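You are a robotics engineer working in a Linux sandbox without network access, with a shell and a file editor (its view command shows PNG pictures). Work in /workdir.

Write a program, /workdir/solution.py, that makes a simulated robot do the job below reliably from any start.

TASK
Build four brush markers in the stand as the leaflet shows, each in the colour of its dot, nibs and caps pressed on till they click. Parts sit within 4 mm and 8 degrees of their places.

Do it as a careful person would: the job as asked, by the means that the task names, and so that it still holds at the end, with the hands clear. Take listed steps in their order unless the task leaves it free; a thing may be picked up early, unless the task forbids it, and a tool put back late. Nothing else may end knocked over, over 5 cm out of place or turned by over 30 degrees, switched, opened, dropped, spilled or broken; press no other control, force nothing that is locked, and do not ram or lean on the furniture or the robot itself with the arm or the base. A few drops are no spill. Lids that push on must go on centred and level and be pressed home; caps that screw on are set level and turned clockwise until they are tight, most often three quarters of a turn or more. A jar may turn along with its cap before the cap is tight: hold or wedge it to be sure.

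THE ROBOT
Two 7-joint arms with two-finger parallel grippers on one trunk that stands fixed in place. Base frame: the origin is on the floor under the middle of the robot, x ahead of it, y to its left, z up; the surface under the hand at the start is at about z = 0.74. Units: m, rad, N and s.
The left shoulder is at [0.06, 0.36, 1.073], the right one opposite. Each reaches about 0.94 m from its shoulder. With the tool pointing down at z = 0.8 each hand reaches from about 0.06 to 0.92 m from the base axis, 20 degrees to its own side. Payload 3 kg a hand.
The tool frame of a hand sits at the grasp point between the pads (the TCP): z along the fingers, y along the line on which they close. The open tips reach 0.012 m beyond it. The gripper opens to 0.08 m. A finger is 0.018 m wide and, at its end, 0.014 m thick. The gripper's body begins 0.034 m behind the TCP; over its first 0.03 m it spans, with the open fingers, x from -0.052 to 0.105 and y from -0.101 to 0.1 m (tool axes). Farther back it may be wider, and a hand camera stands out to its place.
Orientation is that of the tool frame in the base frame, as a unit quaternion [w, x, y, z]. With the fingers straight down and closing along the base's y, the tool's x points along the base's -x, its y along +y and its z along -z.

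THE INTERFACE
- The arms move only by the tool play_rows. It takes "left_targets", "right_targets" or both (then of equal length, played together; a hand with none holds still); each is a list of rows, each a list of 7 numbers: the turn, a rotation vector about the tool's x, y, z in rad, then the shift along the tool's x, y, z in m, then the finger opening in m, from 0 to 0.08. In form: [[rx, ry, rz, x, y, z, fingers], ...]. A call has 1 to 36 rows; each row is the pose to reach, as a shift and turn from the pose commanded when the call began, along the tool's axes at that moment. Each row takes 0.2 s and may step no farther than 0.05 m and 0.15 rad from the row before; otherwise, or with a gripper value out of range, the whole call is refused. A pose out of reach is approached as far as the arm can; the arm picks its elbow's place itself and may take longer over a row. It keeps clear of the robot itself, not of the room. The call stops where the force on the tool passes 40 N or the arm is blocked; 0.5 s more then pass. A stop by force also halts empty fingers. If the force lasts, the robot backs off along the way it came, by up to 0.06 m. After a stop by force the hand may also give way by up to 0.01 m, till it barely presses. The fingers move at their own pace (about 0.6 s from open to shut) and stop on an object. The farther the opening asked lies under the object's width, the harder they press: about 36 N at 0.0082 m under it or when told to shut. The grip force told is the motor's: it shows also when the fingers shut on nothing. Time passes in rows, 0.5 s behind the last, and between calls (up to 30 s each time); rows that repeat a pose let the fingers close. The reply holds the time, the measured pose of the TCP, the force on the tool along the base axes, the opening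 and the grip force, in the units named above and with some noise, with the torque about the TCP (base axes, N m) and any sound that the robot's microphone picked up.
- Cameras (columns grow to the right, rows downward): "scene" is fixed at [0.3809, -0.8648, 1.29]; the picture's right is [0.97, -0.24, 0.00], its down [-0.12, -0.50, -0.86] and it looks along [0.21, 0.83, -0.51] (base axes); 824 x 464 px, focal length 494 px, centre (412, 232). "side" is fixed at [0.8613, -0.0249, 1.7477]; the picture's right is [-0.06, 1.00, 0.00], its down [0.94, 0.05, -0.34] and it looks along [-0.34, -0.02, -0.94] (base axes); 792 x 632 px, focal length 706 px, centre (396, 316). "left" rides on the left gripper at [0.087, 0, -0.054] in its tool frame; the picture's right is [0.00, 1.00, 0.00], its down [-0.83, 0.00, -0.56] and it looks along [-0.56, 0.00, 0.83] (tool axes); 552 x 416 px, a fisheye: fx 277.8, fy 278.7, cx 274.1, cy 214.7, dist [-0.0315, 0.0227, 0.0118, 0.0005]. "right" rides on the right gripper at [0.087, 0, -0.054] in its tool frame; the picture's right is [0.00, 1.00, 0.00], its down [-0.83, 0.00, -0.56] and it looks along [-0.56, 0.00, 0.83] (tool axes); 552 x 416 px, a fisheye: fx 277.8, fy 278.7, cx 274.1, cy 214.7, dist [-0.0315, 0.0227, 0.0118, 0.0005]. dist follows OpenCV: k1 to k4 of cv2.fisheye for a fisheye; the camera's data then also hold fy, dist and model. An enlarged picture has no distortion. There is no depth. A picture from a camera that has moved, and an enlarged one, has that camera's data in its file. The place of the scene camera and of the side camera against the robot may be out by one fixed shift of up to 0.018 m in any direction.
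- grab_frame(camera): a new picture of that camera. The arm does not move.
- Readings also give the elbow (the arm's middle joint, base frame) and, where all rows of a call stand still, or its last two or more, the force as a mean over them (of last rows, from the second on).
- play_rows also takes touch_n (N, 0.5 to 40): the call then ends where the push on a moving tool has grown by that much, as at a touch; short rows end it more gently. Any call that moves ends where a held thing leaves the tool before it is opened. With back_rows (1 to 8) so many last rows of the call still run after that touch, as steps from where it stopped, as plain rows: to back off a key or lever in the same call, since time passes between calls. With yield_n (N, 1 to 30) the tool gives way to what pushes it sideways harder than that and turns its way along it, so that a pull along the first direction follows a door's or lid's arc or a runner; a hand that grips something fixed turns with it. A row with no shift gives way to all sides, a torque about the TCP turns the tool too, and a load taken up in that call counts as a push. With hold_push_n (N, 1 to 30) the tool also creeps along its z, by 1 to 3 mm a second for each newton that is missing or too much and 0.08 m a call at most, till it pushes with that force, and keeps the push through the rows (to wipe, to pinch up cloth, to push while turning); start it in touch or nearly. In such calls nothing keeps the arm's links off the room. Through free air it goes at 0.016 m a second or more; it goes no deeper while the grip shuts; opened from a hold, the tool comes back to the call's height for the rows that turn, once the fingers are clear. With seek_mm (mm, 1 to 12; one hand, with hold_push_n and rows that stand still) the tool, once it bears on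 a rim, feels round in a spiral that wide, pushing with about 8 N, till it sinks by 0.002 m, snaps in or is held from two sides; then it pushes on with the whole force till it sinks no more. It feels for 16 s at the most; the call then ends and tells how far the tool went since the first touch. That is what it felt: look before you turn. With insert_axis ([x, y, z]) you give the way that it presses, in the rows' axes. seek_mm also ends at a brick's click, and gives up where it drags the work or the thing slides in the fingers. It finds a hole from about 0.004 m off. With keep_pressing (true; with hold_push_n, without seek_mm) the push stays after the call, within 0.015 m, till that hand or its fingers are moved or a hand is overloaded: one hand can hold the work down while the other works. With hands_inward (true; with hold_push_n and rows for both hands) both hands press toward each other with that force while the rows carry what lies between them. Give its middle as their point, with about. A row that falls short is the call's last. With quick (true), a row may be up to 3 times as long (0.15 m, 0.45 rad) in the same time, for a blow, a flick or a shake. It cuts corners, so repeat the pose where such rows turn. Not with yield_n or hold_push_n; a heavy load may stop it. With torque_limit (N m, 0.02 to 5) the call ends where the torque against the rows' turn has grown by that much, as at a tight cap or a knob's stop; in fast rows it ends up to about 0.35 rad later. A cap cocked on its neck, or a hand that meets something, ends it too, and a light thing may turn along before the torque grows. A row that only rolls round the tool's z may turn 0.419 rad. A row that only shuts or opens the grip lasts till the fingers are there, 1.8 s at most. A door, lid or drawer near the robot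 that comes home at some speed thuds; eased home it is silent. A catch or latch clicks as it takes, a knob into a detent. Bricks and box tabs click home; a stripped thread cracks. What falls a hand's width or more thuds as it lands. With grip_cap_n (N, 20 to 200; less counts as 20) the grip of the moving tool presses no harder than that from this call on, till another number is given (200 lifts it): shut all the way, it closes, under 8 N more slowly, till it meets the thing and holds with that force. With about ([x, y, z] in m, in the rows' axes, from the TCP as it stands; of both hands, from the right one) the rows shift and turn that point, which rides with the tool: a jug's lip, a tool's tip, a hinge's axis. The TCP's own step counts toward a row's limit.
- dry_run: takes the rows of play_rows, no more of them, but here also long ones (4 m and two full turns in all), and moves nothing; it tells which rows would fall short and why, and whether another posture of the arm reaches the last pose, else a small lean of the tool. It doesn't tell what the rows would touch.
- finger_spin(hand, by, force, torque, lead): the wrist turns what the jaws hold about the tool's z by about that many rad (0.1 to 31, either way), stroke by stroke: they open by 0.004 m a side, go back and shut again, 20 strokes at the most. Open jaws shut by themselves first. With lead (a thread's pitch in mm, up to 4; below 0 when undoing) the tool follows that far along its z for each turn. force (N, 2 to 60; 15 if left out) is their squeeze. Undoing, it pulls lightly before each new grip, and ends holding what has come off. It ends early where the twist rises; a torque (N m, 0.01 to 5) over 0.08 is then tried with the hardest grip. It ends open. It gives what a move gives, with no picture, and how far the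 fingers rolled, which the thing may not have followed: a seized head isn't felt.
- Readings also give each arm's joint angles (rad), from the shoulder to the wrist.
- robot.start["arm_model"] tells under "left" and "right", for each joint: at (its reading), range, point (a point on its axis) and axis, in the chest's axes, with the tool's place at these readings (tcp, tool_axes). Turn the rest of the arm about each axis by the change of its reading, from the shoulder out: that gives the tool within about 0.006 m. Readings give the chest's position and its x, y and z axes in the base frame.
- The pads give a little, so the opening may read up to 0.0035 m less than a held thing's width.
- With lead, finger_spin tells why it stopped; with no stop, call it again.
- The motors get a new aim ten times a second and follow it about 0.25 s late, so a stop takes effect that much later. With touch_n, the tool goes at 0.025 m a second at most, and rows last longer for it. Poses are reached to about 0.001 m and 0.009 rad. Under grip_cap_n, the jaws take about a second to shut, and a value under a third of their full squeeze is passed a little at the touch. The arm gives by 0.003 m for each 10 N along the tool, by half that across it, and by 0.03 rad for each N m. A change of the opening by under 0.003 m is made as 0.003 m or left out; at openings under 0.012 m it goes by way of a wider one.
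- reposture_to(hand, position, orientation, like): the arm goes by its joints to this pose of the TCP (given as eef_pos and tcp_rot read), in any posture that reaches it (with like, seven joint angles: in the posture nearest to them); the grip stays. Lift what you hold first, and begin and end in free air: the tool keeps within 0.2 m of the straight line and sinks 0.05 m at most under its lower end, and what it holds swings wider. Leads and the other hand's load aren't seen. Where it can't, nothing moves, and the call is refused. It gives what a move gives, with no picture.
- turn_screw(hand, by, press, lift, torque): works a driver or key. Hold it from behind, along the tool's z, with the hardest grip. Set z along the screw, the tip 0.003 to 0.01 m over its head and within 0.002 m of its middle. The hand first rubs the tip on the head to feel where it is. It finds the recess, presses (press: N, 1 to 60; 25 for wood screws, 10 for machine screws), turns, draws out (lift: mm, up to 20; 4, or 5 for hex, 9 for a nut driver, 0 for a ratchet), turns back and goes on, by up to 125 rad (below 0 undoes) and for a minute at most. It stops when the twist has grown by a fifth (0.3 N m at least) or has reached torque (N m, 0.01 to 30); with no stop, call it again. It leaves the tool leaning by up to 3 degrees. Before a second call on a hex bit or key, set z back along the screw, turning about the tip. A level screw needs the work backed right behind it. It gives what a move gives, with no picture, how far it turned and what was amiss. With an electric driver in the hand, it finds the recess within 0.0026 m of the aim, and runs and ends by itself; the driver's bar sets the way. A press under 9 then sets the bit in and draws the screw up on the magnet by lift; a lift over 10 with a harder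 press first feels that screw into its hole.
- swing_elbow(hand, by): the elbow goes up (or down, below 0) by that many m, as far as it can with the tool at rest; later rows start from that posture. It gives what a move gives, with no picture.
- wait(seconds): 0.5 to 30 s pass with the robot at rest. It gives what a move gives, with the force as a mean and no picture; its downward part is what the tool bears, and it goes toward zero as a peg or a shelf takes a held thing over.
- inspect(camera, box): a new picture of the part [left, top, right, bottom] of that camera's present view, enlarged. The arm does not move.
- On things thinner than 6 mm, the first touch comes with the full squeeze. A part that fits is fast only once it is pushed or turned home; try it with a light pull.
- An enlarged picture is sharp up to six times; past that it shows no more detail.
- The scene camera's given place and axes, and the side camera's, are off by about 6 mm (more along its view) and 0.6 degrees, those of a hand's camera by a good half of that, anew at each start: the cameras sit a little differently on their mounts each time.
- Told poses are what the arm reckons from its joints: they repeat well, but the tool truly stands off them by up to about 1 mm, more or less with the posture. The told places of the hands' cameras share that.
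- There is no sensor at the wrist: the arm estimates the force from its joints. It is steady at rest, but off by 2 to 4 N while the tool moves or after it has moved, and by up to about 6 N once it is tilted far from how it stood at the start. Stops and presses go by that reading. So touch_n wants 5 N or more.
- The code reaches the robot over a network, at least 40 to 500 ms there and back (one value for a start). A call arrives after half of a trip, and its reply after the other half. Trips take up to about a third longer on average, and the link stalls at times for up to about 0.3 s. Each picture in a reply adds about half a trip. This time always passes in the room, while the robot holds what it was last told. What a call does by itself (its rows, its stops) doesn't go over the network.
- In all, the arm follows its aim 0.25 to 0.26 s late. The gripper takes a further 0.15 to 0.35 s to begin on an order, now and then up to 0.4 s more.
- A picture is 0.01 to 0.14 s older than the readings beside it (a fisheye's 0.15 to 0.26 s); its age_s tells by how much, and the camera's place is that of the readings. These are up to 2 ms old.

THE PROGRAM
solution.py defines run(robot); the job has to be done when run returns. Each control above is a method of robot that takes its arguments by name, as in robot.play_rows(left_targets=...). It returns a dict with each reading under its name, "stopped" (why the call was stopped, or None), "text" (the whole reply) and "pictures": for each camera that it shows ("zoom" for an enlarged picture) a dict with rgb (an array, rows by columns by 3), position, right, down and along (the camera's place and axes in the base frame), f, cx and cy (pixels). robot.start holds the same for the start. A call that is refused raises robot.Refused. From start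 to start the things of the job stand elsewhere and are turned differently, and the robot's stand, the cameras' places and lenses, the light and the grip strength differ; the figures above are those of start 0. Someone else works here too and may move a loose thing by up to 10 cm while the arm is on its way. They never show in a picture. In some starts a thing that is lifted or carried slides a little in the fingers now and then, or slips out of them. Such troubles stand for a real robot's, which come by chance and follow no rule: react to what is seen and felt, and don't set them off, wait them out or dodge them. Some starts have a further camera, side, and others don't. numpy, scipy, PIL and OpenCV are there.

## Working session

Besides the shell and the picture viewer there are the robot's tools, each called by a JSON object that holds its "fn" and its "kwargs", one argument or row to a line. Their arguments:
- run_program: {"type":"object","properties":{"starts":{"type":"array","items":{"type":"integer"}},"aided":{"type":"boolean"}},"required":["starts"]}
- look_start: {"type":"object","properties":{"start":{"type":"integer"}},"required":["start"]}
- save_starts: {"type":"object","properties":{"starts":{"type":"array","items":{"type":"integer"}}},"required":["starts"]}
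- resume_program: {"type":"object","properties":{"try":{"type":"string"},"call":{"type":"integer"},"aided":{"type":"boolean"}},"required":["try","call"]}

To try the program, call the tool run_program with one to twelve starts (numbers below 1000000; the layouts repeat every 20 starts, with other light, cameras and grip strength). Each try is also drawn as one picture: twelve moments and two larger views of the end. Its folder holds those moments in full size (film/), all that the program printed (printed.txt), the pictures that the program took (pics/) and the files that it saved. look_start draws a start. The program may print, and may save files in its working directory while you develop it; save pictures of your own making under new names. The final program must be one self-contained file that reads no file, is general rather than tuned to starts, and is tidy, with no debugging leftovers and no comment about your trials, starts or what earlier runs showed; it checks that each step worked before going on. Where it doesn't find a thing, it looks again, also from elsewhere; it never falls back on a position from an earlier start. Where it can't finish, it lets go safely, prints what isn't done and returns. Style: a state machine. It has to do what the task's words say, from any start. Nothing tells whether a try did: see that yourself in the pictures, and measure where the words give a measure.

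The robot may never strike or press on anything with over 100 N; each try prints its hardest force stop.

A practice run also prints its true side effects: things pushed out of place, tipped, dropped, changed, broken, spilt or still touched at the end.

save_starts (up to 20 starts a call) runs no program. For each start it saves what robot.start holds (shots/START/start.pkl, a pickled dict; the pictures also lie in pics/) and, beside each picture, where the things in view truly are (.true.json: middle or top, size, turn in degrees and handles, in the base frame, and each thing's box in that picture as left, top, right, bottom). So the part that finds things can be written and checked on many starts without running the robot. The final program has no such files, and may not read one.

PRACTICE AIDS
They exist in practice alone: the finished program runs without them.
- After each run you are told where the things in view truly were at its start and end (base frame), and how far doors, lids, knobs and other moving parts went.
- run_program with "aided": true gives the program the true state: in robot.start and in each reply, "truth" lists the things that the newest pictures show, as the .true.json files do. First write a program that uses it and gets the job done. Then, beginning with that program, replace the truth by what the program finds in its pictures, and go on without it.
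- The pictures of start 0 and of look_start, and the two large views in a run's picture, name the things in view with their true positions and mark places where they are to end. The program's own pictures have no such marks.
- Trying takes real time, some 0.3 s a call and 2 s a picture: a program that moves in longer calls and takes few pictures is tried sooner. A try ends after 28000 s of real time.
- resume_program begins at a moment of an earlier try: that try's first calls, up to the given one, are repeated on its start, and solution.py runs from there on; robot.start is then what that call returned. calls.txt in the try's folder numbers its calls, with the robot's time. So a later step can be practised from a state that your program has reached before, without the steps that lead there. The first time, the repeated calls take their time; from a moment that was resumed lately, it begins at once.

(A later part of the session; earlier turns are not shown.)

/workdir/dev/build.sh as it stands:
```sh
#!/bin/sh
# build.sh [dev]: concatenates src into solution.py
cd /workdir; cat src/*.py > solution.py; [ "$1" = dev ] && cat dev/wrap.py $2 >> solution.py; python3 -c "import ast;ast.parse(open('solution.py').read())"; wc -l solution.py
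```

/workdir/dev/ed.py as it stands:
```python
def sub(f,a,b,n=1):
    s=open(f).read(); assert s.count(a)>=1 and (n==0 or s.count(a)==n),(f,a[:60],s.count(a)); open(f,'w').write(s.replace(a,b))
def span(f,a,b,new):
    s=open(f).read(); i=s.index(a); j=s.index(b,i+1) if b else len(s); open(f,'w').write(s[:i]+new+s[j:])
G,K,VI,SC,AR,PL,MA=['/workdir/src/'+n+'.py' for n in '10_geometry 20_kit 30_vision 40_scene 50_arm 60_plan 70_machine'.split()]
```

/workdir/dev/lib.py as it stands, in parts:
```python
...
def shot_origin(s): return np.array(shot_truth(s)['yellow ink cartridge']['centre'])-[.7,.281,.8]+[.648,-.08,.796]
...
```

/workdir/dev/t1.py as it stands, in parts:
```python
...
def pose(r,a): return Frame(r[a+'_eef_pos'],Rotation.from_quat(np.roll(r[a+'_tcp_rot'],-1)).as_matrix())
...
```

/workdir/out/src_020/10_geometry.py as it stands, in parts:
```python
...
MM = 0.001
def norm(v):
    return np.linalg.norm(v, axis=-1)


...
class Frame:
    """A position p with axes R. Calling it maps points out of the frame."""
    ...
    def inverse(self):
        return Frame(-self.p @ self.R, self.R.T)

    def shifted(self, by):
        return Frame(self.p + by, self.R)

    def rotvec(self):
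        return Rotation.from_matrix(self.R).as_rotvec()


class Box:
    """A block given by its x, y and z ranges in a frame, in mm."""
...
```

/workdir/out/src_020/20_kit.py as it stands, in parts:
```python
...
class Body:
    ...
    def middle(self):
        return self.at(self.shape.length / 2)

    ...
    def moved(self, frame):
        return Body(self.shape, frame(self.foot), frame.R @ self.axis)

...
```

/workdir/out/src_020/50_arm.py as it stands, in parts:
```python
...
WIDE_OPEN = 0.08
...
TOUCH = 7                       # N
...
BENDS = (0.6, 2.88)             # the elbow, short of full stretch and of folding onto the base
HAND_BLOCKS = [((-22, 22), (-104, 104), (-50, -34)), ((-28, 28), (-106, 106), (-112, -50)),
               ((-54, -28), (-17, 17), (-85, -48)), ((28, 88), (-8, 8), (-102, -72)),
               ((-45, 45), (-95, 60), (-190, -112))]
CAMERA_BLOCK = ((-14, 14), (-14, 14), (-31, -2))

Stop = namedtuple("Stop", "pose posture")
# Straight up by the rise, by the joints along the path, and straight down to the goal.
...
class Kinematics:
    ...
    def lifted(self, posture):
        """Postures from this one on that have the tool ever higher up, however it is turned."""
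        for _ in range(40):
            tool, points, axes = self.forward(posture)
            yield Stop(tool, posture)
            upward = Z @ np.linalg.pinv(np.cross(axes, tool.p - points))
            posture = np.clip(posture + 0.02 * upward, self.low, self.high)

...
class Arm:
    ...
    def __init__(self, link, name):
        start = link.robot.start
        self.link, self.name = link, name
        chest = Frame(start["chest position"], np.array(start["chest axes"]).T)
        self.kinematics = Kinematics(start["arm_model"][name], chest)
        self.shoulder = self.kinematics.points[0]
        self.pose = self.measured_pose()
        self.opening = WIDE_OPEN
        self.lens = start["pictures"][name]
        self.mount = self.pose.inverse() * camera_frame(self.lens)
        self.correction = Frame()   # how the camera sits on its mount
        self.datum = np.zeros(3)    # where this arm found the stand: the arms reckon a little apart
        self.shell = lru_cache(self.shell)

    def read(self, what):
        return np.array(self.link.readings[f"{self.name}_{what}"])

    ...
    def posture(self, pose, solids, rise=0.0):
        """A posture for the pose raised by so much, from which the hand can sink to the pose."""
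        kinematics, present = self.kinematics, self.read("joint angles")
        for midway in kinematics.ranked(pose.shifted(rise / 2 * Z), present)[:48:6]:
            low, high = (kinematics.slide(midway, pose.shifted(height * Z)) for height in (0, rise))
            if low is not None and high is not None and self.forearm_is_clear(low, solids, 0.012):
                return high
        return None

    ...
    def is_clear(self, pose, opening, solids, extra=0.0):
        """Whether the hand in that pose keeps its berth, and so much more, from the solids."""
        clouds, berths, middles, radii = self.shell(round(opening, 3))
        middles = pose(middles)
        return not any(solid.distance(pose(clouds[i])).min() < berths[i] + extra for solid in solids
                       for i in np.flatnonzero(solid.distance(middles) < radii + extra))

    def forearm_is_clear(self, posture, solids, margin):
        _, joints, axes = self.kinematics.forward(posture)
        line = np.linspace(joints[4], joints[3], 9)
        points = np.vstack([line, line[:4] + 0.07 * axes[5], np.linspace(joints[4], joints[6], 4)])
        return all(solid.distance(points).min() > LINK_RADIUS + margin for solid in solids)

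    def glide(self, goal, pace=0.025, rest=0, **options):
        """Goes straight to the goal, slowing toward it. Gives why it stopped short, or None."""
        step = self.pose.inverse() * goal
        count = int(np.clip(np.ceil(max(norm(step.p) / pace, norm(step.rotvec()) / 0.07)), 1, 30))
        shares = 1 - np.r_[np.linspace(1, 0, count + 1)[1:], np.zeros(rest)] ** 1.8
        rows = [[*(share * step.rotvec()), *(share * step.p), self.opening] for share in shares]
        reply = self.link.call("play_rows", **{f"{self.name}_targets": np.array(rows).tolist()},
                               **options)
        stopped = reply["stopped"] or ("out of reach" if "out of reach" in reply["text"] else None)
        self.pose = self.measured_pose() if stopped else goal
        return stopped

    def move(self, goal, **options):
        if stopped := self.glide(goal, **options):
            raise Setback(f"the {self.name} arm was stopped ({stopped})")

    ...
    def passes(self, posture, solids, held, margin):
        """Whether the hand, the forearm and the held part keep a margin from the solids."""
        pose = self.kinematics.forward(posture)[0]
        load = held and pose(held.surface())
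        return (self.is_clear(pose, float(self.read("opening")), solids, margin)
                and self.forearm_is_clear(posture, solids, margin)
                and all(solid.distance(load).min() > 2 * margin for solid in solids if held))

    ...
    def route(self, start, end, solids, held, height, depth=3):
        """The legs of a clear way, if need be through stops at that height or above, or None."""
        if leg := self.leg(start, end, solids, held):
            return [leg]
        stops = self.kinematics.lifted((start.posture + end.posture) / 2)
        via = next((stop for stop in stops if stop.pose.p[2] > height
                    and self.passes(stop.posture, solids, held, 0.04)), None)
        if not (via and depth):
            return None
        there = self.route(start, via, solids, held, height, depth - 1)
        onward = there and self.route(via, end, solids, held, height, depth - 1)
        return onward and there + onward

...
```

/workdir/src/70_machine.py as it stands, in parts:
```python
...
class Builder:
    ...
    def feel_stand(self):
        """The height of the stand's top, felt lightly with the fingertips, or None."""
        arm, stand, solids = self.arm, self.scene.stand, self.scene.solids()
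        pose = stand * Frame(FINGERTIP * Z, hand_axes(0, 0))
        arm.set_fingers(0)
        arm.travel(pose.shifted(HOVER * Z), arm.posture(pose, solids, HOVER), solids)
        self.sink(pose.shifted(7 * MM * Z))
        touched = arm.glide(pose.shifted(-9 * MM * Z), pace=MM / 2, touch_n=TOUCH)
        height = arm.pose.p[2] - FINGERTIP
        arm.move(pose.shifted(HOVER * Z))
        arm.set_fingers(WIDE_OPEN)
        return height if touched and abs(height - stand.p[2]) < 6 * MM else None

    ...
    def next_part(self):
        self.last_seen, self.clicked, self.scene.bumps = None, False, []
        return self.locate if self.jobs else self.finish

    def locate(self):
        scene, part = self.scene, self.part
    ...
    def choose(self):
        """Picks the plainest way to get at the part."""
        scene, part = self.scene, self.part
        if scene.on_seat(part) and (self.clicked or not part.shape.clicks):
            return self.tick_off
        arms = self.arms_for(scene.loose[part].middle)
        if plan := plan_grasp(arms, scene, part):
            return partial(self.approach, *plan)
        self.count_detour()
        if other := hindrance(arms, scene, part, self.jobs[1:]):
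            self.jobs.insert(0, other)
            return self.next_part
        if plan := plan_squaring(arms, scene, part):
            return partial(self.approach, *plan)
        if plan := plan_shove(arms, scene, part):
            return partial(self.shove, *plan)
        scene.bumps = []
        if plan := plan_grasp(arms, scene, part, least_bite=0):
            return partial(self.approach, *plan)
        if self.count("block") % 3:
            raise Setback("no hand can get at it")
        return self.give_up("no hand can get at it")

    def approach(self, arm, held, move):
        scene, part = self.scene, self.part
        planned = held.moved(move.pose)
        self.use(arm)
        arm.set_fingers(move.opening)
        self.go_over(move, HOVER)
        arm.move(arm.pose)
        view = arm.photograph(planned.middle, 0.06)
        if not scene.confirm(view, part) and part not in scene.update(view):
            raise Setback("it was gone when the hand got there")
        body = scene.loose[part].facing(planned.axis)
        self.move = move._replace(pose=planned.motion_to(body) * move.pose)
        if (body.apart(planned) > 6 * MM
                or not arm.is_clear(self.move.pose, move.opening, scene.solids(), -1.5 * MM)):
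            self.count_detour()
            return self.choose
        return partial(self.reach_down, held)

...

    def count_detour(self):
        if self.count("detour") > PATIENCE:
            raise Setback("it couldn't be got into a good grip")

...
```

```bash
cd /workdir && python3 - <<'E'
exec(open('dev/ed.py').read())
sub(AR,'''CAMERA_BLOCK = ((-14, 14), (-14, 14), (-31, -2))
''','''CAMERA_BLOCK = ((-14, 14), (-14, 14), (-31, -2))
TRUNK = Box(Frame(), (-300, 165), (-500, 500), (0, 1150))
''')
sub(AR,'''        self.shell = lru_cache(self.shell)
''','''        self.balks = []             # poses that it fell short of
        self.shell = lru_cache(self.shell)
''')
sub(AR,'''        kinematics, present = self.kinematics, self.read("joint angles")
''','''        if not self.may_go(pose, 0.012) or not self.may_go(pose.shifted(rise * Z), 0.012):
            return None
        kinematics, present = self.kinematics, self.read("joint angles")
''')
sub(AR,'''    def forearm_is_clear(''','''    def may_go(self, pose, margin):
        """Whether the hand keeps a margin from the trunk, and from poses that it fell short of."""
        gaps = [pose.inverse() * balk for balk in self.balks]
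        return (self.is_clear(pose, WIDE_OPEN, [TRUNK], margin)
                and all(norm(gap.p) + 0.1 * norm(gap.rotvec()) > 3 * margin for gap in gaps))

    def forearm_is_clear(''')
sub(AR,'''        stopped = reply["stopped"] or ("out of reach" if "out of reach" in reply["text"] else None)
''','''        stopped = reply["stopped"]
        if not stopped and "out of reach" in reply["text"]:
            stopped = "out of reach"
            self.balks.append(goal)
''')
sub(AR,'''                and self.forearm_is_clear(posture, solids, margin)
''','''                and self.may_go(pose, margin) and self.forearm_is_clear(posture, solids, margin)
''')
sub(MA,'''        self.last_seen, self.clicked, self.scene.bumps = None, False, []
''','''        self.last_seen, self.clicked, self.scene.bumps = None, False, []
        for arm in self.arms:
            arm.balks = []
''')
sub(MA,'''        touched = arm.glide(pose.shifted(-9 * MM * Z), pace=MM / 2, touch_n=TOUCH)
''','''        touched = any(arm.glide(pose.shifted(-depth * MM * Z), pace=MM / 4, touch_n=TOUCH)
                      for depth in (-2, 4, 9))
''')
E
cat dev/p1.py dev/r1.py | cut -c1-250
```

```text
exec(open('dev/lib.py').read())
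class FakeRobot:
    class Refused(Exception): pass
    def __init__(s,st): s.start=st
def true_body(sh,t,sign):
    ax=Z if t['tilt']==0 else direction(t['yaw']+sign*90,90-t['tilt'])
    return Body.around(sh,np.array(t['centre']),ax)
def setup(s):
    st=shot(s); link=Link(FakeRobot(st)); arms=[Arm(link,n) for n in('left','right')]
    sc=Scene(); sc.stand=Frame(shot_origin(s)); sc.dots=('purple','teal','yellow','pink'); sc.spare_slots=[SLOTS[2]]
    q,sc.leaflet=spot_leaflet(View(st['pictures']['side']),sc.stand)
    for n,t in shot_truth(s).items():
        c,_,k=n.split(); sh=[x for x in SHAPES if x.name==k][0]; b=true_body(sh,t,-1 if sh is BARREL else 1)
        sc.loose[Part(sh,c)]=sc.settled(Part(sh,c),b,b.middle+.1*Z)
    return arms,sc,q
def trial(arms,sc,p):
    b=sc.loose[p]; arms=sorted(arms,key=lambda a:norm(a.shoulder-b.middle)); t=time.time(); tag=''
    pl=plan_grasp(arms,sc,p)
    if not pl:
        if o:=hindrance(arms,sc,p,[k for k in sc.loose if k!=p]): return f'HIND({time.time()-t:.0f}s)'
        if o:=plan_squaring(arms,sc,p): return f'SQ{skew_of(o[1]):.0f}({time.time()-t:.0f}s)'
        if sv:=plan_shove(arms,sc,p): return f'SHOVE{norm(sv[2])*1e3:.0f}@{degrees_between(sv[2],b.axis):.0f}({time.time()-t:.0f}s)'
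        pl=plan_grasp(arms,sc,p,0); tag='WEAK'
        if not pl: return f'FAIL({time.time()-t:.0f}s)'
    arm,held,mv=pl; m=mounting(arm,sc,p,held)
    tilt=np.degrees(np.arctan2(-held.axis[0],-held.axis[2])); spin=np.degrees(np.arcsin(mv.pose.R[2,1]))
    return tag+arm.name[0]+(f"{spin:.0f}" if abs(spin)>1 else '')+('' if m else '*')+'E'*int(skew_of(held)>80)
if __name__=='__main__':
  for s in map(int,sys.argv[1:]):
    arms,sc,q=setup(s); out=[]; t0=time.time()
    for sh in SHAPES:
        for c in sc.dots:
            p=Part(sh,c); b=sc.loose[p]; t=time.time()
            if sh in (NIB,CAP):
                o=[trial(arms,sc,p)]
                if abs(b.axis[2])<.01: sc.loose[p]=b.turned(Z,180); o.append(trial(arms,sc,p))
                out.append(','.join(o))
            del sc.loose[p]; sc.mounted.add(p)
        out.append('|')
    l=sc.stand.inverse()*sc.leaflet; print(s,' '.join(out),f'{time.time()-t0:.0f}s leaf {q:.2f}',l.p[:2].round(2),np.degrees(l.rotvec()[2]).round())
# offline travel test: look -> grasp -> mount chains
src=open('dev/p1.py').read().split("if __name__")[0]; exec(src)
def put(arm,q,op):
    arm.link.readings=dict(arm.link.readings); arm.link.readings[arm.name+'_joint angles']=q; arm.link.readings[arm.name+'_opening']=op; arm.pose=arm.kinematics.forward(q)[0]
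def go(arm,pose,q,sc,held,op,out):
    put(arm,arm.read('joint angles'),op); t=time.time()
    legs=arm.route(Stop(arm.pose,arm.read('joint angles')),Stop(pose,q),sc.solids(),held,max(arm.pose.p[2],pose.p[2])+.1)
    t=time.time()-t; out.append(('FAIL' if not legs else str(len(legs)))+(f'({t:.0f}s)' if t>3 else '')); put(arm,q,op)
for s in map(int,sys.argv[1:]):
  for flip in (0,1):
    arms,sc,q=setup(s); out=[]
    for sh in SHAPES:
        for c in sc.dots:
            p=Part(sh,c); b=sc.loose[p]
            if flip and sh.clicks and abs(b.axis[2])<.01: sc.loose[p]=b.turned(Z,180)
            A=sorted(arms,key=lambda a:norm(a.shoulder-b.middle))
            for _ in range(2):
                pl=(sh.clicks or not flip) and plan_grasp(A,sc,p)
                if not pl: break
                arm,held,mv=pl; go(arm,mv.pose.shifted(HOVER*Z),mv.posture,sc,None,mv.opening,out); del sc.loose[p]
                m=mounting(arm,sc,p,held)
                if m:
                    drop=held.moved(m.pose).foot[2]-sc.seat(p).foot[2]
                    go(arm,m.pose.shifted((sh.stroke+HOVER-drop)*Z),m.posture,sc,held,.02,out)
                    q=arm.kinematics.slide(m.posture,m.pose.shifted(.045*Z)); put(arm,m.posture if q is None else q,.03); out.append("?"*(q is None)); break
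                body,m=laying(arm,A,sc,p,held); go(arm,m.pose.shifted(HOVER*Z),m.posture,sc,held,.02,out); sc.loose[p]=body
            out.append(' '); sc.loose.pop(p,None); sc.mounted.add(p)
    print(s,''.join(out),flush=True)
```

```bash
cd /workdir && grep -c may_go src/50_arm.py; python3 - <<'E'
exec(open('dev/lib.py').read())
print({s:round(shot_origin(s)[0],2) for s in range(20)})
E
(timeout 500 python3 dev/p1.py 2 4 7 > out/p1.txt 2>&1 &) ; timeout 500 python3 dev/r1.py 2 4 7; cat out/p1.txt
```

```text
3
{0: np.float64(0.65), 1: np.float64(0.65), 2: np.float64(0.5), 3: np.float64(0.6), 4: np.float64(0.5), 5: np.float64(0.65), 6: np.float64(0.6), 7: np.float64(0.55), 8: np.float64(0.65), 9: np.float64(0.6), 10: np.float64(0.6), 11: np.float64(0.6), 12: np.float64(0.6), 13: np.float64(0.6), 14: np.float64(0.7), 15: np.float64(0.5), 16: np.float64(0.7), 17: np.float64(0.65), 18: np.float64(0.55), 19: np.float64(0.6)}
2 11 11? 11 11 11 11 11 11 11 1113 21 2111 11 11 11 2111 
2           11 11 22 1111 21 11 
4 11 11 11 11 11 11 11 11 12 1111 11  11 11 11 11 
4         11  11  11 1221 FAIL2 1122 
7 11 11? 11 11 11 11 11 11 11 11 11 11 11 11 2112 11 
7         11 11 11 11 11 1111 11 11 
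2 | | r,SQ40(3s) r*,HIND(3s) r,r r*,r | r,r r,r* r,r r*,r | 11s leaf 0.89 [ 0.22 -0.  ] 6.0
4 | | r,r r*,SQ40(4s) r SQ25(4s),SQ25(4s) | r,r r,r* r,r r,r* | 15s leaf 0.81 [0.18 0.01] 6.0
7 | | r,r l,l r,r r,r | r,r r,r* r*,r r,r | 3s leaf 0.80 [ 0.21 -0.1 ] 11.0
```

```bash
cd /workdir && python3 - <<'E'
exec(open('dev/ed.py').read())
sub(AR,'''        self.balks = []             # poses that it fell short of
''','''        self.shunned = []           # poses that haven't worked for the part at hand
''')
sub(AR,'''"""Whether the hand keeps a margin from the trunk, and from poses that it fell short of."""
        gaps = [pose.inverse() * balk for balk in self.balks]''','''"""Whether the hand keeps a margin from the trunk and from the shunned poses."""
        gaps = [pose.inverse() * other for other in self.shunned]''')
sub(AR,'self.balks.append(goal)','self.shunned.append(goal)')
sub(AR,'''        stops = self.kinematics.lifted((start.posture + end.posture) / 2)
        via = next((stop for stop in stops if stop.pose.p[2] > height''','''        middle = (start.posture + end.posture) / 2
        middle[3] = min(middle[3], EASY_BEND)
        via = next((stop for stop in self.kinematics.lifted(middle) if stop.pose.p[2] > height''')
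sub(AR,'''HAND_BLOCKS = [''','''EASY_BEND = 2.3                 # up to here the wrist can turn freely without nearing the trunk
HAND_BLOCKS = [''')
sub(MA,'''        self.last_seen, self.clicked, self.scene.bumps = None, False, []
        for arm in self.arms:
            arm.balks = []
''','''        self.last_seen, self.clicked = None, False
        self.forget_mishaps()
''')
sub(MA,'''        scene.bumps = []
        if plan :=''','''        self.forget_mishaps()
        if plan :=''')
sub(MA,'''    def count_detour(self):''','''    def forget_mishaps(self):
        self.scene.bumps = []
        for arm in self.arms:
            arm.shunned = []

    def count_detour(self):''')
sub(MA,'''        planned = held.moved(move.pose)
''','''        planned = held.moved(move.pose)
        if self.setbacks > 1:
            arm.shunned.append(move.pose)       # should this fail too, another way is tried next
''')
E
(timeout 560 python3 dev/r1.py 15 18 19 3 6 > out/p1.txt 2>&1 &) ; timeout 500 python3 dev/r1.py 2 4 7 9 10 11 12 13; sleep 20; cat out/p1.txt
```

```text
2 11 11? 11 11 11 11 11 11 11 1112 21 2111 11 11 11 2111 
2           11 11 22 1111 21 11 
4 11 11 11 11 11 11 11 11 12 1111 11  11 11 11 11 
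4         11  11  11 1231 22 1122 
7 11 11? 11 11 11 11 11 11 11 11 11 11 11 11 2112 11 
7         11 11 11 11 11 1111 11 11 
9 11 11 11 11 11 11 11 11  11 11 11 1111 1111 1112 1111 
9         11 1111 11 11 1111 1111 11 1111 
10 11 11 11 11 11 11 11 11  11 1111 11 11 1111 11 11 
10         1111 11 11 1111 1111 1111 11 1111 
11 11 11 11 11 11 11 11 11 11 11  1111 11 11 11 11 
11         11 11 11 11 11 1111 11 11 
12 11 11 11 11 11 11 11 11 11 11 11  1111 11 11 11 
12         1111 11 11 1111 1111 11 11 1111 
13 11 11 11 11 11 11 11 11 11 1111 11 1111 1112 11 11 11 
13         11 11 11 11 11 11 21 11 
15 11 11? 11 11 11 11 11 11  11 12 1111 11 11 11 2112 
15          1111 12 11 11 11 11 11 
18 11 11 11 11 11 11 11 11 11 11 11  1111 11 11 11 
18         1111  2111  11 22 11 11 
19 11 11 11 11 11 11 11 11  11  11 1111 11 11 11 
19          11 1111 11 11 11 11 11 
3 11 11 11 11 11 11 11 11 1111 11 11 11 1111 1111 1111 11 
3          11 11 11 1111 1111 1111 11 
6 11 11 11 11 11 11 11 11 11 1111 11  11 11  11 
6         11 1111 11  1111 11  11 
```

```bash
cd /workdir && sh dev/build.sh dev
```

```text
2106 solution.py
```

{"fn": "run_program", "kwargs": {
  "starts": [102,22,84,35,75,58,27,4],
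  "aided": true
}}

```text
start 102: the program ran to its end; ended at 923 s after 536 calls; force stops 0; side effects: none; picture: runs/022_start102/film.png
truly, at the start (base frame, m): pink marker barrel middle [0.406, 0.319, 0.77], turned 90.0 degrees; pink ink cartridge middle [0.55, 0.249, 0.8], turned 90.0 degrees; yellow marker barrel middle [0.406, 0.209, 0.77], turned 90.0 degrees; yellow ink cartridge middle [0.55, 0.381, 0.8], turned 90.0 degrees; teal marker barrel middle [0.406, 0.374, 0.77], turned 90.0 degrees; teal ink cartridge middle [0.55, 0.205, 0.8], turned 90.0 degrees; purple marker barrel middle [0.406, 0.264, 0.77], turned 90.0 degrees; purple ink cartridge middle [0.55, 0.337, 0.8], turned 90.0 degrees; pink brush nib middle [0.309, -0.225, 0.76], turned 105.0 degrees; pink marker cap middle [0.554, -0.019, 0.763], turned 98.0 degrees; yellow brush nib middle [0.587, -0.237, 0.76], turned 23.0 degrees; yellow marker cap middle [0.314, -0.108, 0.763], turned 29.0 degrees; teal brush nib middle [0.373, -0.322, 0.761], turned 124.0 degrees; teal marker cap middle [0.563, -0.148, 0.763], turned 179.0 degrees; purple brush nib middle [0.646, -0.323, 0.749], turned 157.0 degrees; purple marker cap middle [0.338, -0.306, 0.763], turned -11.0 degrees
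truly, at the end (base frame, m): pink marker barrel middle [0.498, 0.108, 0.803], turned 102.0 degrees; pink ink cartridge middle [0.499, 0.107, 0.816], turned 102.0 degrees; yellow marker barrel middle [0.498, 0.05, 0.803], turned 105.0 degrees; yellow ink cartridge middle [0.498, 0.05, 0.816], turned 98.0 degrees; teal marker barrel middle [0.498, -0.008, 0.803], turned 105.0 degrees; teal ink cartridge middle [0.498, -0.008, 0.816], turned 104.0 degrees; purple marker barrel middle [0.498, -0.066, 0.803], turned 102.0 degrees; purple ink cartridge middle [0.499, -0.066, 0.816], turned 98.0 degrees; pink brush nib middle [0.498, 0.108, 0.862], turned -163.0 degrees; pink marker cap middle [0.498, 0.108, 0.864], turned 144.0 degrees; yellow brush nib middle [0.498, 0.05, 0.862], turned -164.0 degrees; yellow marker cap middle [0.498, 0.05, 0.864], turned -159.0 degrees; teal brush nib middle [0.498, -0.008, 0.862], turned -153.0 degrees; teal marker cap middle [0.498, -0.008, 0.864], turned 108.0 degrees; purple brush nib middle [0.499, -0.066, 0.862], turned -120.0 degrees; purple marker cap middle [0.499, -0.066, 0.864], turned 168.0 degrees
The pink marker is built.
The yellow marker is built.
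The teal marker is built.
The purple marker is built.

start 22: the program ran to its end; ended at 980 s after 531 calls; force stops 2, the hardest at 54 N; side effects: none; picture: runs/022_start22/film.png
truly, at the start (base frame, m): pink marker barrel middle [0.406, 0.318, 0.77], turned 90.0 degrees; pink ink cartridge middle [0.55, 0.249, 0.8], turned 90.0 degrees; yellow marker barrel middle [0.406, 0.208, 0.77], turned 90.0 degrees; yellow ink cartridge middle [0.55, 0.381, 0.8], turned 90.0 degrees; teal marker barrel middle [0.406, 0.373, 0.77], turned 90.0 degrees; teal ink cartridge middle [0.55, 0.205, 0.8], turned 90.0 degrees; purple marker barrel middle [0.406, 0.263, 0.77], turned 90.0 degrees; purple ink cartridge middle [0.55, 0.337, 0.8], turned 90.0 degrees; pink brush nib middle [0.308, -0.225, 0.76], turned 105.0 degrees; pink marker cap middle [0.554, -0.019, 0.763], turned 98.0 degrees; yellow brush nib middle [0.587, -0.238, 0.76], turned 23.0 degrees; yellow marker cap middle [0.314, -0.108, 0.763], turned 29.0 degrees; teal brush nib middle [0.373, -0.322, 0.761], turned 124.0 degrees; teal marker cap middle [0.563, -0.148, 0.763], turned 179.0 degrees; purple brush nib middle [0.646, -0.323, 0.749], turned 157.0 degrees; purple marker cap middle [0.338, -0.306, 0.763], turned -11.0 degrees
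truly, at the end (base frame, m): pink marker barrel middle [0.498, 0.107, 0.803], turned 105.0 degrees; pink ink cartridge middle [0.499, 0.107, 0.816], turned 92.0 degrees; yellow marker barrel middle [0.498, 0.049, 0.803], turned 108.0 degrees; yellow ink cartridge middle [0.499, 0.049, 0.816], turned 86.0 degrees; teal marker barrel middle [0.498, -0.008, 0.803], turned 105.0 degrees; teal ink cartridge middle [0.499, -0.008, 0.816], turned 105.0 degrees; purple marker barrel middle [0.498, -0.068, 0.803], turned -135.0 degrees; purple ink cartridge middle [0.498, -0.068, 0.816], turned 93.0 degrees; pink brush nib middle [0.498, 0.107, 0.862], turned -165.0 degrees; pink marker cap middle [0.498, 0.107, 0.864], turned 154.0 degrees; yellow brush nib middle [0.498, 0.049, 0.862], turned -165.0 degrees; yellow marker cap middle [0.498, 0.049, 0.864], turned -159.0 degrees; teal brush nib middle [0.498, -0.008, 0.862], turned -152.0 degrees; teal marker cap middle [0.498, -0.008, 0.864], turned 135.0 degrees; purple brush nib middle [0.498, -0.068, 0.862], turned 137.0 degrees; purple marker cap middle [0.498, -0.068, 0.864], turned 168.0 degrees
The pink marker is built.
The yellow marker is built.
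The teal marker is built.
The purple marker is built.

start 84: the program ran to its end; ended at 994 s after 552 calls; force stops 0; side effects: none; picture: runs/022_start84/film.png
truly, at the start (base frame, m): pink marker barrel middle [0.406, 0.219, 0.77], turned 90.0 degrees; pink ink cartridge middle [0.55, 0.149, 0.8], turned 90.0 degrees; yellow marker barrel middle [0.406, 0.109, 0.77], turned 90.0 degrees; yellow ink cartridge middle [0.55, 0.281, 0.8], turned 90.0 degrees; teal marker barrel middle [0.406, 0.274, 0.77], turned 90.0 degrees; teal ink cartridge middle [0.55, 0.105, 0.8], turned 90.0 degrees; purple marker barrel middle [0.406, 0.164, 0.77], turned 90.0 degrees; purple ink cartridge middle [0.55, 0.237, 0.8], turned 90.0 degrees; pink brush nib middle [0.369, -0.007, 0.76], turned 164.0 degrees; pink marker cap middle [0.475, -0.581, 0.751], turned 91.0 degrees; yellow brush nib middle [0.617, -0.424, 0.761], turned -70.0 degrees; yellow marker cap middle [0.333, -0.286, 0.763], turned -8.0 degrees; teal brush nib middle [0.475, -0.248, 0.761], turned 59.0 degrees; teal marker cap middle [0.596, -0.242, 0.763], turned -159.0 degrees; purple brush nib middle [0.391, -0.366, 0.761], turned 65.0 degrees; purple marker cap middle [0.575, -0.397, 0.763], turned 125.0 degrees
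truly, at the end (base frame, m): pink marker barrel middle [0.498, 0.007, 0.803], turned 103.0 degrees; pink ink cartridge middle [0.499, 0.007, 0.816], turned 90.0 degrees; yellow marker barrel middle [0.498, -0.051, 0.803], turned 102.0 degrees; yellow ink cartridge middle [0.499, -0.051, 0.816], turned 104.0 degrees; teal marker barrel middle [0.498, -0.108, 0.803], turned 103.0 degrees; teal ink cartridge middle [0.498, -0.108, 0.816], turned 108.0 degrees; purple marker barrel middle [0.498, -0.167, 0.803], turned 102.0 degrees; purple ink cartridge middle [0.499, -0.167, 0.816], turned 101.0 degrees; pink brush nib middle [0.498, 0.007, 0.862], turned -161.0 degrees; pink marker cap middle [0.498, 0.007, 0.864], turned -29.0 degrees; yellow brush nib middle [0.499, -0.051, 0.862], turned 163.0 degrees; yellow marker cap middle [0.499, -0.051, 0.864], turned 176.0 degrees; teal brush nib middle [0.498, -0.108, 0.862], turned -164.0 degrees; teal marker cap middle [0.498, -0.108, 0.864], turned 151.0 degrees; purple brush nib middle [0.498, -0.167, 0.862], turned 106.0 degrees; purple marker cap middle [0.498, -0.167, 0.864], turned 179.0 degrees
The pink marker is built.
The yellow marker is built.
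The teal marker is built.
The purple marker is built.

start 35: the program ran to its end; ended at 1126 s after 566 calls; force stops 0; side effects: none; picture: runs/022_start35/film.png
truly, at the start (base frame, m): pink marker barrel middle [0.406, 0.318, 0.77], turned 90.0 degrees; pink ink cartridge middle [0.55, 0.249, 0.8], turned 90.0 degrees; yellow marker barrel middle [0.406, 0.208, 0.77], turned 90.0 degrees; yellow ink cartridge middle [0.55, 0.381, 0.8], turned 90.0 degrees; teal marker barrel middle [0.406, 0.373, 0.77], turned 90.0 degrees; teal ink cartridge middle [0.55, 0.205, 0.8], turned 90.0 degrees; purple marker barrel middle [0.406, 0.263, 0.77], turned 90.0 degrees; purple ink cartridge middle [0.55, 0.337, 0.8], turned 90.0 degrees; pink brush nib middle [0.608, 0.012, 0.76], turned 75.0 degrees; pink marker cap middle [0.321, -0.088, 0.763], turned 141.0 degrees; yellow brush nib middle [0.446, -0.235, 0.765], turned -55.0 degrees; yellow marker cap middle [0.382, -0.2, 0.763], turned -149.0 degrees; teal brush nib middle [0.419, 0.103, 0.76], turned 51.0 degrees; teal marker cap middle [0.575, -0.234, 0.763], turned 135.0 degrees; purple brush nib middle [0.517, -0.4, 0.748], turned -84.0 degrees; purple marker cap middle [0.577, -0.371, 0.762], turned 150.0 degrees
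truly, at the end (base frame, m): pink marker barrel middle [0.498, 0.107, 0.803], turned 103.0 degrees; pink ink cartridge middle [0.498, 0.107, 0.816], turned 93.0 degrees; yellow marker barrel middle [0.498, 0.049, 0.803], turned 101.0 degrees; yellow ink cartridge middle [0.499, 0.049, 0.816], turned 90.0 degrees; teal marker barrel middle [0.498, -0.01, 0.803], turned 105.0 degrees; teal ink cartridge middle [0.499, -0.01, 0.816], turned 105.0 degrees; purple marker barrel middle [0.499, -0.067, 0.803], turned 102.0 degrees; purple ink cartridge middle [0.499, -0.067, 0.816], turned 91.0 degrees; pink brush nib middle [0.498, 0.107, 0.862], turned 165.0 degrees; pink marker cap middle [0.498, 0.107, 0.864], turned -166.0 degrees; yellow brush nib middle [0.498, 0.049, 0.862], turned 165.0 degrees; yellow marker cap middle [0.498, 0.049, 0.864], turned -153.0 degrees; teal brush nib middle [0.498, -0.01, 0.862], turned -71.0 degrees; teal marker cap middle [0.498, -0.01, 0.864], turned 159.0 degrees; purple brush nib middle [0.499, -0.067, 0.862], turned -2.0 degrees; purple marker cap middle [0.499, -0.067, 0.864], turned 165.0 degrees
The pink marker is built.
The yellow marker is built.
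The teal marker is built.
The purple marker is built.

start 75: the program ran to its end; ended at 927 s after 532 calls; force stops 0; side effects: none; picture: runs/022_start75/film.png
truly, at the start (base frame, m): pink marker barrel middle [0.406, 0.318, 0.77], turned 90.0 degrees; pink ink cartridge middle [0.55, 0.249, 0.8], turned 90.0 degrees; yellow marker barrel middle [0.406, 0.208, 0.77], turned 90.0 degrees; yellow ink cartridge middle [0.55, 0.381, 0.8], turned 90.0 degrees; teal marker barrel middle [0.406, 0.373, 0.77], turned 90.0 degrees; teal ink cartridge middle [0.55, 0.205, 0.8], turned 90.0 degrees; purple marker barrel middle [0.406, 0.263, 0.77], turned 90.0 degrees; purple ink cartridge middle [0.55, 0.337, 0.8], turned 90.0 degrees; pink brush nib middle [0.608, 0.012, 0.76], turned 75.0 degrees; pink marker cap middle [0.321, -0.088, 0.763], turned 141.0 degrees; yellow brush nib middle [0.446, -0.235, 0.765], turned -55.0 degrees; yellow marker cap middle [0.382, -0.2, 0.763], turned -149.0 degrees; teal brush nib middle [0.419, 0.103, 0.76], turned 51.0 degrees; teal marker cap middle [0.575, -0.234, 0.763], turned 135.0 degrees; purple brush nib middle [0.517, -0.4, 0.748], turned -84.0 degrees; purple marker cap middle [0.577, -0.371, 0.762], turned 150.0 degrees
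truly, at the end (base frame, m): pink marker barrel middle [0.498, 0.107, 0.803], turned 102.0 degrees; pink ink cartridge middle [0.498, 0.107, 0.816], turned 95.0 degrees; yellow marker barrel middle [0.498, 0.049, 0.803], turned 101.0 degrees; yellow ink cartridge middle [0.499, 0.049, 0.816], turned 95.0 degrees; teal marker barrel middle [0.498, -0.008, 0.803], turned 105.0 degrees; teal ink cartridge middle [0.498, -0.008, 0.816], turned 105.0 degrees; purple marker barrel middle [0.498, -0.067, 0.803], turned 104.0 degrees; purple ink cartridge middle [0.498, -0.067, 0.816], turned 100.0 degrees; pink brush nib middle [0.498, 0.107, 0.862], turned 164.0 degrees; pink marker cap middle [0.498, 0.107, 0.864], turned -164.0 degrees; yellow brush nib middle [0.498, 0.049, 0.862], turned 166.0 degrees; yellow marker cap middle [0.498, 0.049, 0.864], turned -156.0 degrees; teal brush nib middle [0.498, -0.008, 0.862], turned 142.0 degrees; teal marker cap middle [0.498, -0.008, 0.864], turned 167.0 degrees; purple brush nib middle [0.498, -0.067, 0.862], turned 118.0 degrees; purple marker cap middle [0.498, -0.067, 0.864], turned 164.0 degrees
The pink marker is built.
The yellow marker is built.
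The teal marker is built.
The purple marker is built.

start 58: the program ran to its end; ended at 1639 s after 840 calls; force stops 0; side effects: none; picture: runs/022_start58/film.png
truly, at the start (base frame, m): pink marker barrel middle [0.456, 0.268, 0.77], turned 90.0 degrees; pink ink cartridge middle [0.6, 0.199, 0.8], turned 90.0 degrees; yellow marker barrel middle [0.456, 0.158, 0.77], turned 90.0 degrees; yellow ink cartridge middle [0.6, 0.331, 0.8], turned 90.0 degrees; teal marker barrel middle [0.456, 0.323, 0.77], turned 90.0 degrees; teal ink cartridge middle [0.6, 0.155, 0.8], turned 90.0 degrees; purple marker barrel middle [0.456, 0.213, 0.77], turned 90.0 degrees; purple ink cartridge middle [0.6, 0.287, 0.8], turned 90.0 degrees; pink brush nib middle [0.69, -0.194, 0.748], turned -7.0 degrees; pink marker cap middle [0.435, -0.349, 0.763], turned 57.0 degrees; yellow brush nib middle [0.409, -0.235, 0.76], turned -54.0 degrees; yellow marker cap middle [0.364, -0.196, 0.763], turned -151.0 degrees; teal brush nib middle [0.391, -0.35, 0.761], turned -24.0 degrees; teal marker cap middle [0.655, -0.201, 0.763], turned -152.0 degrees; purple brush nib middle [0.507, -0.205, 0.76], turned 102.0 degrees; purple marker cap middle [0.624, -0.075, 0.763], turned 41.0 degrees
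truly, at the end (base frame, m): pink marker barrel middle [0.548, 0.057, 0.803], turned 102.0 degrees; pink ink cartridge middle [0.548, 0.058, 0.816], turned 107.0 degrees; yellow marker barrel middle [0.548, -0.001, 0.803], turned 102.0 degrees; yellow ink cartridge middle [0.547, -0.002, 0.816], turned 89.0 degrees; teal marker barrel middle [0.547, -0.059, 0.803], turned 104.0 degrees; teal ink cartridge middle [0.548, -0.059, 0.816], turned 104.0 degrees; purple marker barrel middle [0.548, -0.117, 0.803], turned 102.0 degrees; purple ink cartridge middle [0.548, -0.117, 0.816], turned 97.0 degrees; pink brush nib middle [0.548, 0.057, 0.862], turned -79.0 degrees; pink marker cap middle [0.548, 0.057, 0.864], turned -165.0 degrees; yellow brush nib middle [0.548, -0.001, 0.862], turned -165.0 degrees; yellow marker cap middle [0.548, -0.001, 0.864], turned 180.0 degrees; teal brush nib middle [0.547, -0.059, 0.862], turned 134.0 degrees; teal marker cap middle [0.547, -0.059, 0.864], turned 46.0 degrees; purple brush nib middle [0.548, -0.117, 0.862], turned -165.0 degrees; purple marker cap middle [0.548, -0.117, 0.864], turned 44.0 degrees
The pink marker is built.
The yellow marker is built.
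The teal marker is built.
The purple marker is built.

start 27: the program ran to its end; ended at 919 s after 538 calls; force stops 0; side effects: none; picture: runs/022_start27/film.png
truly, at the start (base frame, m): pink marker barrel middle [0.456, 0.318, 0.77], turned 90.0 degrees; pink ink cartridge middle [0.6, 0.249, 0.8], turned 90.0 degrees; yellow marker barrel middle [0.456, 0.208, 0.77], turned 90.0 degrees; yellow ink cartridge middle [0.6, 0.381, 0.8], turned 90.0 degrees; teal marker barrel middle [0.456, 0.373, 0.77], turned 90.0 degrees; teal ink cartridge middle [0.6, 0.205, 0.8], turned 90.0 degrees; purple marker barrel middle [0.456, 0.263, 0.77], turned 90.0 degrees; purple ink cartridge middle [0.6, 0.337, 0.8], turned 90.0 degrees; pink brush nib middle [0.438, -0.219, 0.761], turned -134.0 degrees; pink marker cap middle [0.426, -0.352, 0.762], turned 53.0 degrees; yellow brush nib middle [0.58, -0.197, 0.766], turned 12.0 degrees; yellow marker cap middle [0.611, -0.13, 0.762], turned 0.0 degrees; teal brush nib middle [0.431, 0.154, 0.761], turned 32.0 degrees; teal marker cap middle [0.438, -0.135, 0.762], turned 52.0 degrees; purple brush nib middle [0.626, -0.176, 0.761], turned 54.0 degrees; purple marker cap middle [0.375, -0.119, 0.762], turned 69.0 degrees
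truly, at the end (base frame, m): pink marker barrel middle [0.548, 0.107, 0.803], turned 103.0 degrees; pink ink cartridge middle [0.548, 0.108, 0.816], turned 98.0 degrees; yellow marker barrel middle [0.548, 0.049, 0.803], turned 100.0 degrees; yellow ink cartridge middle [0.548, 0.05, 0.816], turned 87.0 degrees; teal marker barrel middle [0.549, -0.01, 0.803], turned 105.0 degrees; teal ink cartridge middle [0.549, -0.01, 0.816], turned 104.0 degrees; purple marker barrel middle [0.548, -0.067, 0.803], turned 105.0 degrees; purple ink cartridge middle [0.548, -0.067, 0.816], turned 90.0 degrees; pink brush nib middle [0.548, 0.107, 0.862], turned -163.0 degrees; pink marker cap middle [0.548, 0.107, 0.864], turned 167.0 degrees; yellow brush nib middle [0.548, 0.049, 0.862], turned -157.0 degrees; yellow marker cap middle [0.548, 0.049, 0.864], turned -161.0 degrees; teal brush nib middle [0.549, -0.01, 0.862], turned 172.0 degrees; teal marker cap middle [0.549, -0.01, 0.864], turned 166.0 degrees; purple brush nib middle [0.548, -0.067, 0.862], turned -156.0 degrees; purple marker cap middle [0.548, -0.067, 0.864], turned 166.0 degrees
The pink marker is built.
The yellow marker is built.
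The teal marker is built.
The purple marker is built.

start 4: the program ran to its end; ended at 1006 s after 569 calls; force stops 0; side effects: none; picture: runs/022_start4/film.png
truly, at the start (base frame, m): pink marker barrel middle [0.406, 0.219, 0.77], turned 90.0 degrees; pink ink cartridge middle [0.55, 0.149, 0.8], turned 90.0 degrees; yellow marker barrel middle [0.406, 0.109, 0.77], turned 90.0 degrees; yellow ink cartridge middle [0.55, 0.281, 0.8], turned 90.0 degrees; teal marker barrel middle [0.406, 0.274, 0.77], turned 90.0 degrees; teal ink cartridge middle [0.55, 0.105, 0.8], turned 90.0 degrees; purple marker barrel middle [0.406, 0.164, 0.77], turned 90.0 degrees; purple ink cartridge middle [0.55, 0.237, 0.8], turned 90.0 degrees; pink brush nib middle [0.369, -0.007, 0.76], turned 164.0 degrees; pink marker cap middle [0.475, -0.581, 0.751], turned 91.0 degrees; yellow brush nib middle [0.617, -0.424, 0.761], turned -70.0 degrees; yellow marker cap middle [0.333, -0.286, 0.763], turned -8.0 degrees; teal brush nib middle [0.475, -0.248, 0.761], turned 59.0 degrees; teal marker cap middle [0.596, -0.242, 0.763], turned -159.0 degrees; purple brush nib middle [0.391, -0.366, 0.761], turned 65.0 degrees; purple marker cap middle [0.575, -0.397, 0.763], turned 125.0 degrees
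truly, at the end (base frame, m): pink marker barrel middle [0.499, 0.007, 0.803], turned 105.0 degrees; pink ink cartridge middle [0.499, 0.007, 0.816], turned 90.0 degrees; yellow marker barrel middle [0.498, -0.051, 0.803], turned 94.0 degrees; yellow ink cartridge middle [0.499, -0.051, 0.816], turned 90.0 degrees; teal marker barrel middle [0.499, -0.11, 0.803], turned 105.0 degrees; teal ink cartridge middle [0.498, -0.11, 0.816], turned 108.0 degrees; purple marker barrel middle [0.498, -0.167, 0.803], turned 106.0 degrees; purple ink cartridge middle [0.498, -0.167, 0.816], turned 90.0 degrees; pink brush nib middle [0.499, 0.007, 0.862], turned -165.0 degrees; pink marker cap middle [0.499, 0.007, 0.864], turned -104.0 degrees; yellow brush nib middle [0.498, -0.051, 0.862], turned 164.0 degrees; yellow marker cap middle [0.498, -0.051, 0.864], turned 176.0 degrees; teal brush nib middle [0.499, -0.11, 0.862], turned 154.0 degrees; teal marker cap middle [0.499, -0.11, 0.864], turned 141.0 degrees; purple brush nib middle [0.498, -0.167, 0.862], turned 109.0 degrees; purple marker cap middle [0.498, -0.167, 0.864], turned -180.0 degrees
The pink marker is built.
The yellow marker is built.
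The teal marker is built.
The purple marker is built.
```

```bash
cd /workdir && rm -rf out/src_022; cp -r src out/src_022; python3 dev/s.py 022 | cut -c1-420; grep -h "limit" runs/022_start22/log.txt | cut -c1-200; grep -h "RECOVER\|GIVE" runs/022_start58/log.txt | cut -c8-90 | tr '\n' ';'
```

```text
== 022_start4 1005.9 #569 END real 1516 cpu 76 snaps 8 11-21N ref 19 
   #16  stop ; #32  stop ; #113 ye.bar stop ; #117 ye.bar stop ; #121 ye.bar stop ; #195 ye.car NOROUTE; #277 te.nib LAY_DOWN; #313 te.nib REC:it didn't click; #367 pi.nib SQUARE; #384 pi.nib NOROUTE; #398 pi.nib stop ; #430 pu.cap stop ; #452 te.cap LAY_DOWN; #452 te.cap NOROUTE; #501 ye.cap NOROUTE; #513 ye.cap stop ; #533 pi.cap LAY_DOWN
== 022_start22 980.3 #531 END real 1451 cpu 100 snaps 8 9-20N ref 5 
   #16  stop ; #32  stop ; #62 pu.nib SQUARE; #78 pu.nib LAY_DOWN; #94 pu.bar stop thud; #94 pu.bar REC:the left arm was stopped (stopped in row 7 (l; #97 pu.bar SHOVE; #111 pu.bar LAY_DOWN; #363 pi.nib stop ; #363 pi.nib REC:the right arm was stopped (stopped (right han; #372 pi.nib LAY_DOWN; #410 pu.cap NOROUTE; #423 pu.cap stop ; #446 te.cap LAY_DOWN; #487 ye.cap NOROUTE
== 022_start27 918.6 #538 END real 1500 cpu 95 snaps 8 10-20N ref 8 
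   #18  stop ; #34  stop ; #69 ye.nib SQUARE; #87 ye.nib LAY_DOWN; #287 pu.nib stop ; #307 te.nib LAY_DOWN; #320 te.nib NOROUTE; #355 ye.nib stop ; #436 te.cap LAY_DOWN; #462 te.cap stop ; #494 ye.cap stop ; #526 pi.cap stop 
== 022_start35 1126.0 #566 END real 1634 cpu 88 snaps 8 16-24N ref 29 #505seat0.5 #507seat0.51
   #18  stop ; #34  stop ; #59 pu.nib SHOVE; #63 pu.nib stop ; #71 pu.nib SQUARE; #88 pu.nib LAY_DOWN; #88 pu.nib NOROUTE; #305 te.nib LAY_DOWN; #320 te.nib REC:it was gone when the hand got there; #320 te.nib SEARCH; #451 pu.cap stop ; #529 pi.cap LAY_DOWN; #542 pi.cap NOROUTE; #553 pi.cap stop 
== 022_start58 1638.8 #840 END real 2295 cpu 196 snaps 8 12-18N ref 24 #525held0.59 #570held0.57 #618held0.44 #643held0.45 #668held0.47 #693held0.48 #718held0.56 #742held0.5
   #16  stop ; #33  stop ; #58 pi.nib SHOVE; #71 pi.nib stop ; #73 pi.nib REC:the fingers met something on the way down; #81 pi.nib SQUARE; #95 pi.nib HINDRANCE; #104 te.cap LAY_DOWN; #116 pi.nib stop ; #118 pi.nib REC:the fingers met something on the way down; #125 pi.nib SQUARE; #137 pi.nib SHOVE; #150 pi.nib SQUARE; #167 pi.nib SQUARE; #185 pi.nib LAY_DOWN; #200 pu.cap LAY_DOWN; #288 pi.bar stop ; #407 te.nib HIND
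== 022_start75 927.1 #532 END real 1424 cpu 94 snaps 8 12-22N ref 11 #457seat0.55 #461seat0.54 #463seat0.53
   #16  stop ; #32  stop ; #57 pu.nib SHOVE; #61 pu.nib stop ; #64 pu.nib SHOVE; #77 pu.nib LAY_DOWN; #163 pi.bar stop ; #292 te.nib LAY_DOWN; #404 pu.cap stop ; #480 pi.cap NOROUTE; #491 pi.cap LAY_DOWN; #504 pi.cap NOROUTE; #519 pi.cap stop 
== 022_start84 993.9 #552 END real 1470 cpu 77 snaps 8 12-21N ref 21 
   #16  stop ; #32  stop ; #62 pi.nib SQUARE; #79 pi.nib LAY_DOWN; #218 ye.car NOROUTE; #301 te.nib LAY_DOWN; #412 pu.cap stop ; #432 te.cap LAY_DOWN; #432 te.cap NOROUTE; #481 ye.cap NOROUTE; #495 ye.cap stop ; #515 pi.cap LAY_DOWN
== 022_start102 923.4 #536 END real 1402 cpu 67 snaps 8 13-24N ref 13 
   #16  stop ; #32  stop ; #62 pu.nib SQUARE; #81 pu.nib LAY_DOWN; #273 pu.nib stop ; #305 te.nib stop ; #357 pi.nib LAY_DOWN; #398 pu.cap NOROUTE; #411 pu.cap stop ; #431 te.cap LAY_DOWN; #455 te.cap stop ; #493 ye.cap stop ; #524 pi.cap stop 
  56.6 #32      play_rows stopped: stopped in row 6 (left hand): the force on the tool passed its limit at 40 N (the readings heard: None F [0.1, 0.5, 0.2]
 679.3 #363     reposture_to stopped: stopped (right hand): the force on the tool passed its limit at 54 N (the readings are fro heard: None F [1.0, -5.1, 7.1]
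 682.9 #363 RECOVER pink nib the right arm was stopped (stopped (right hand): the force on the tool passed its limit at 54 N (the readings are from after the stop); the commanded pose is now the measu
#73  RECOVER pink nib the fingers met something on the way down;#118 RECOVER pink nib the fingers met something on the way down;
```

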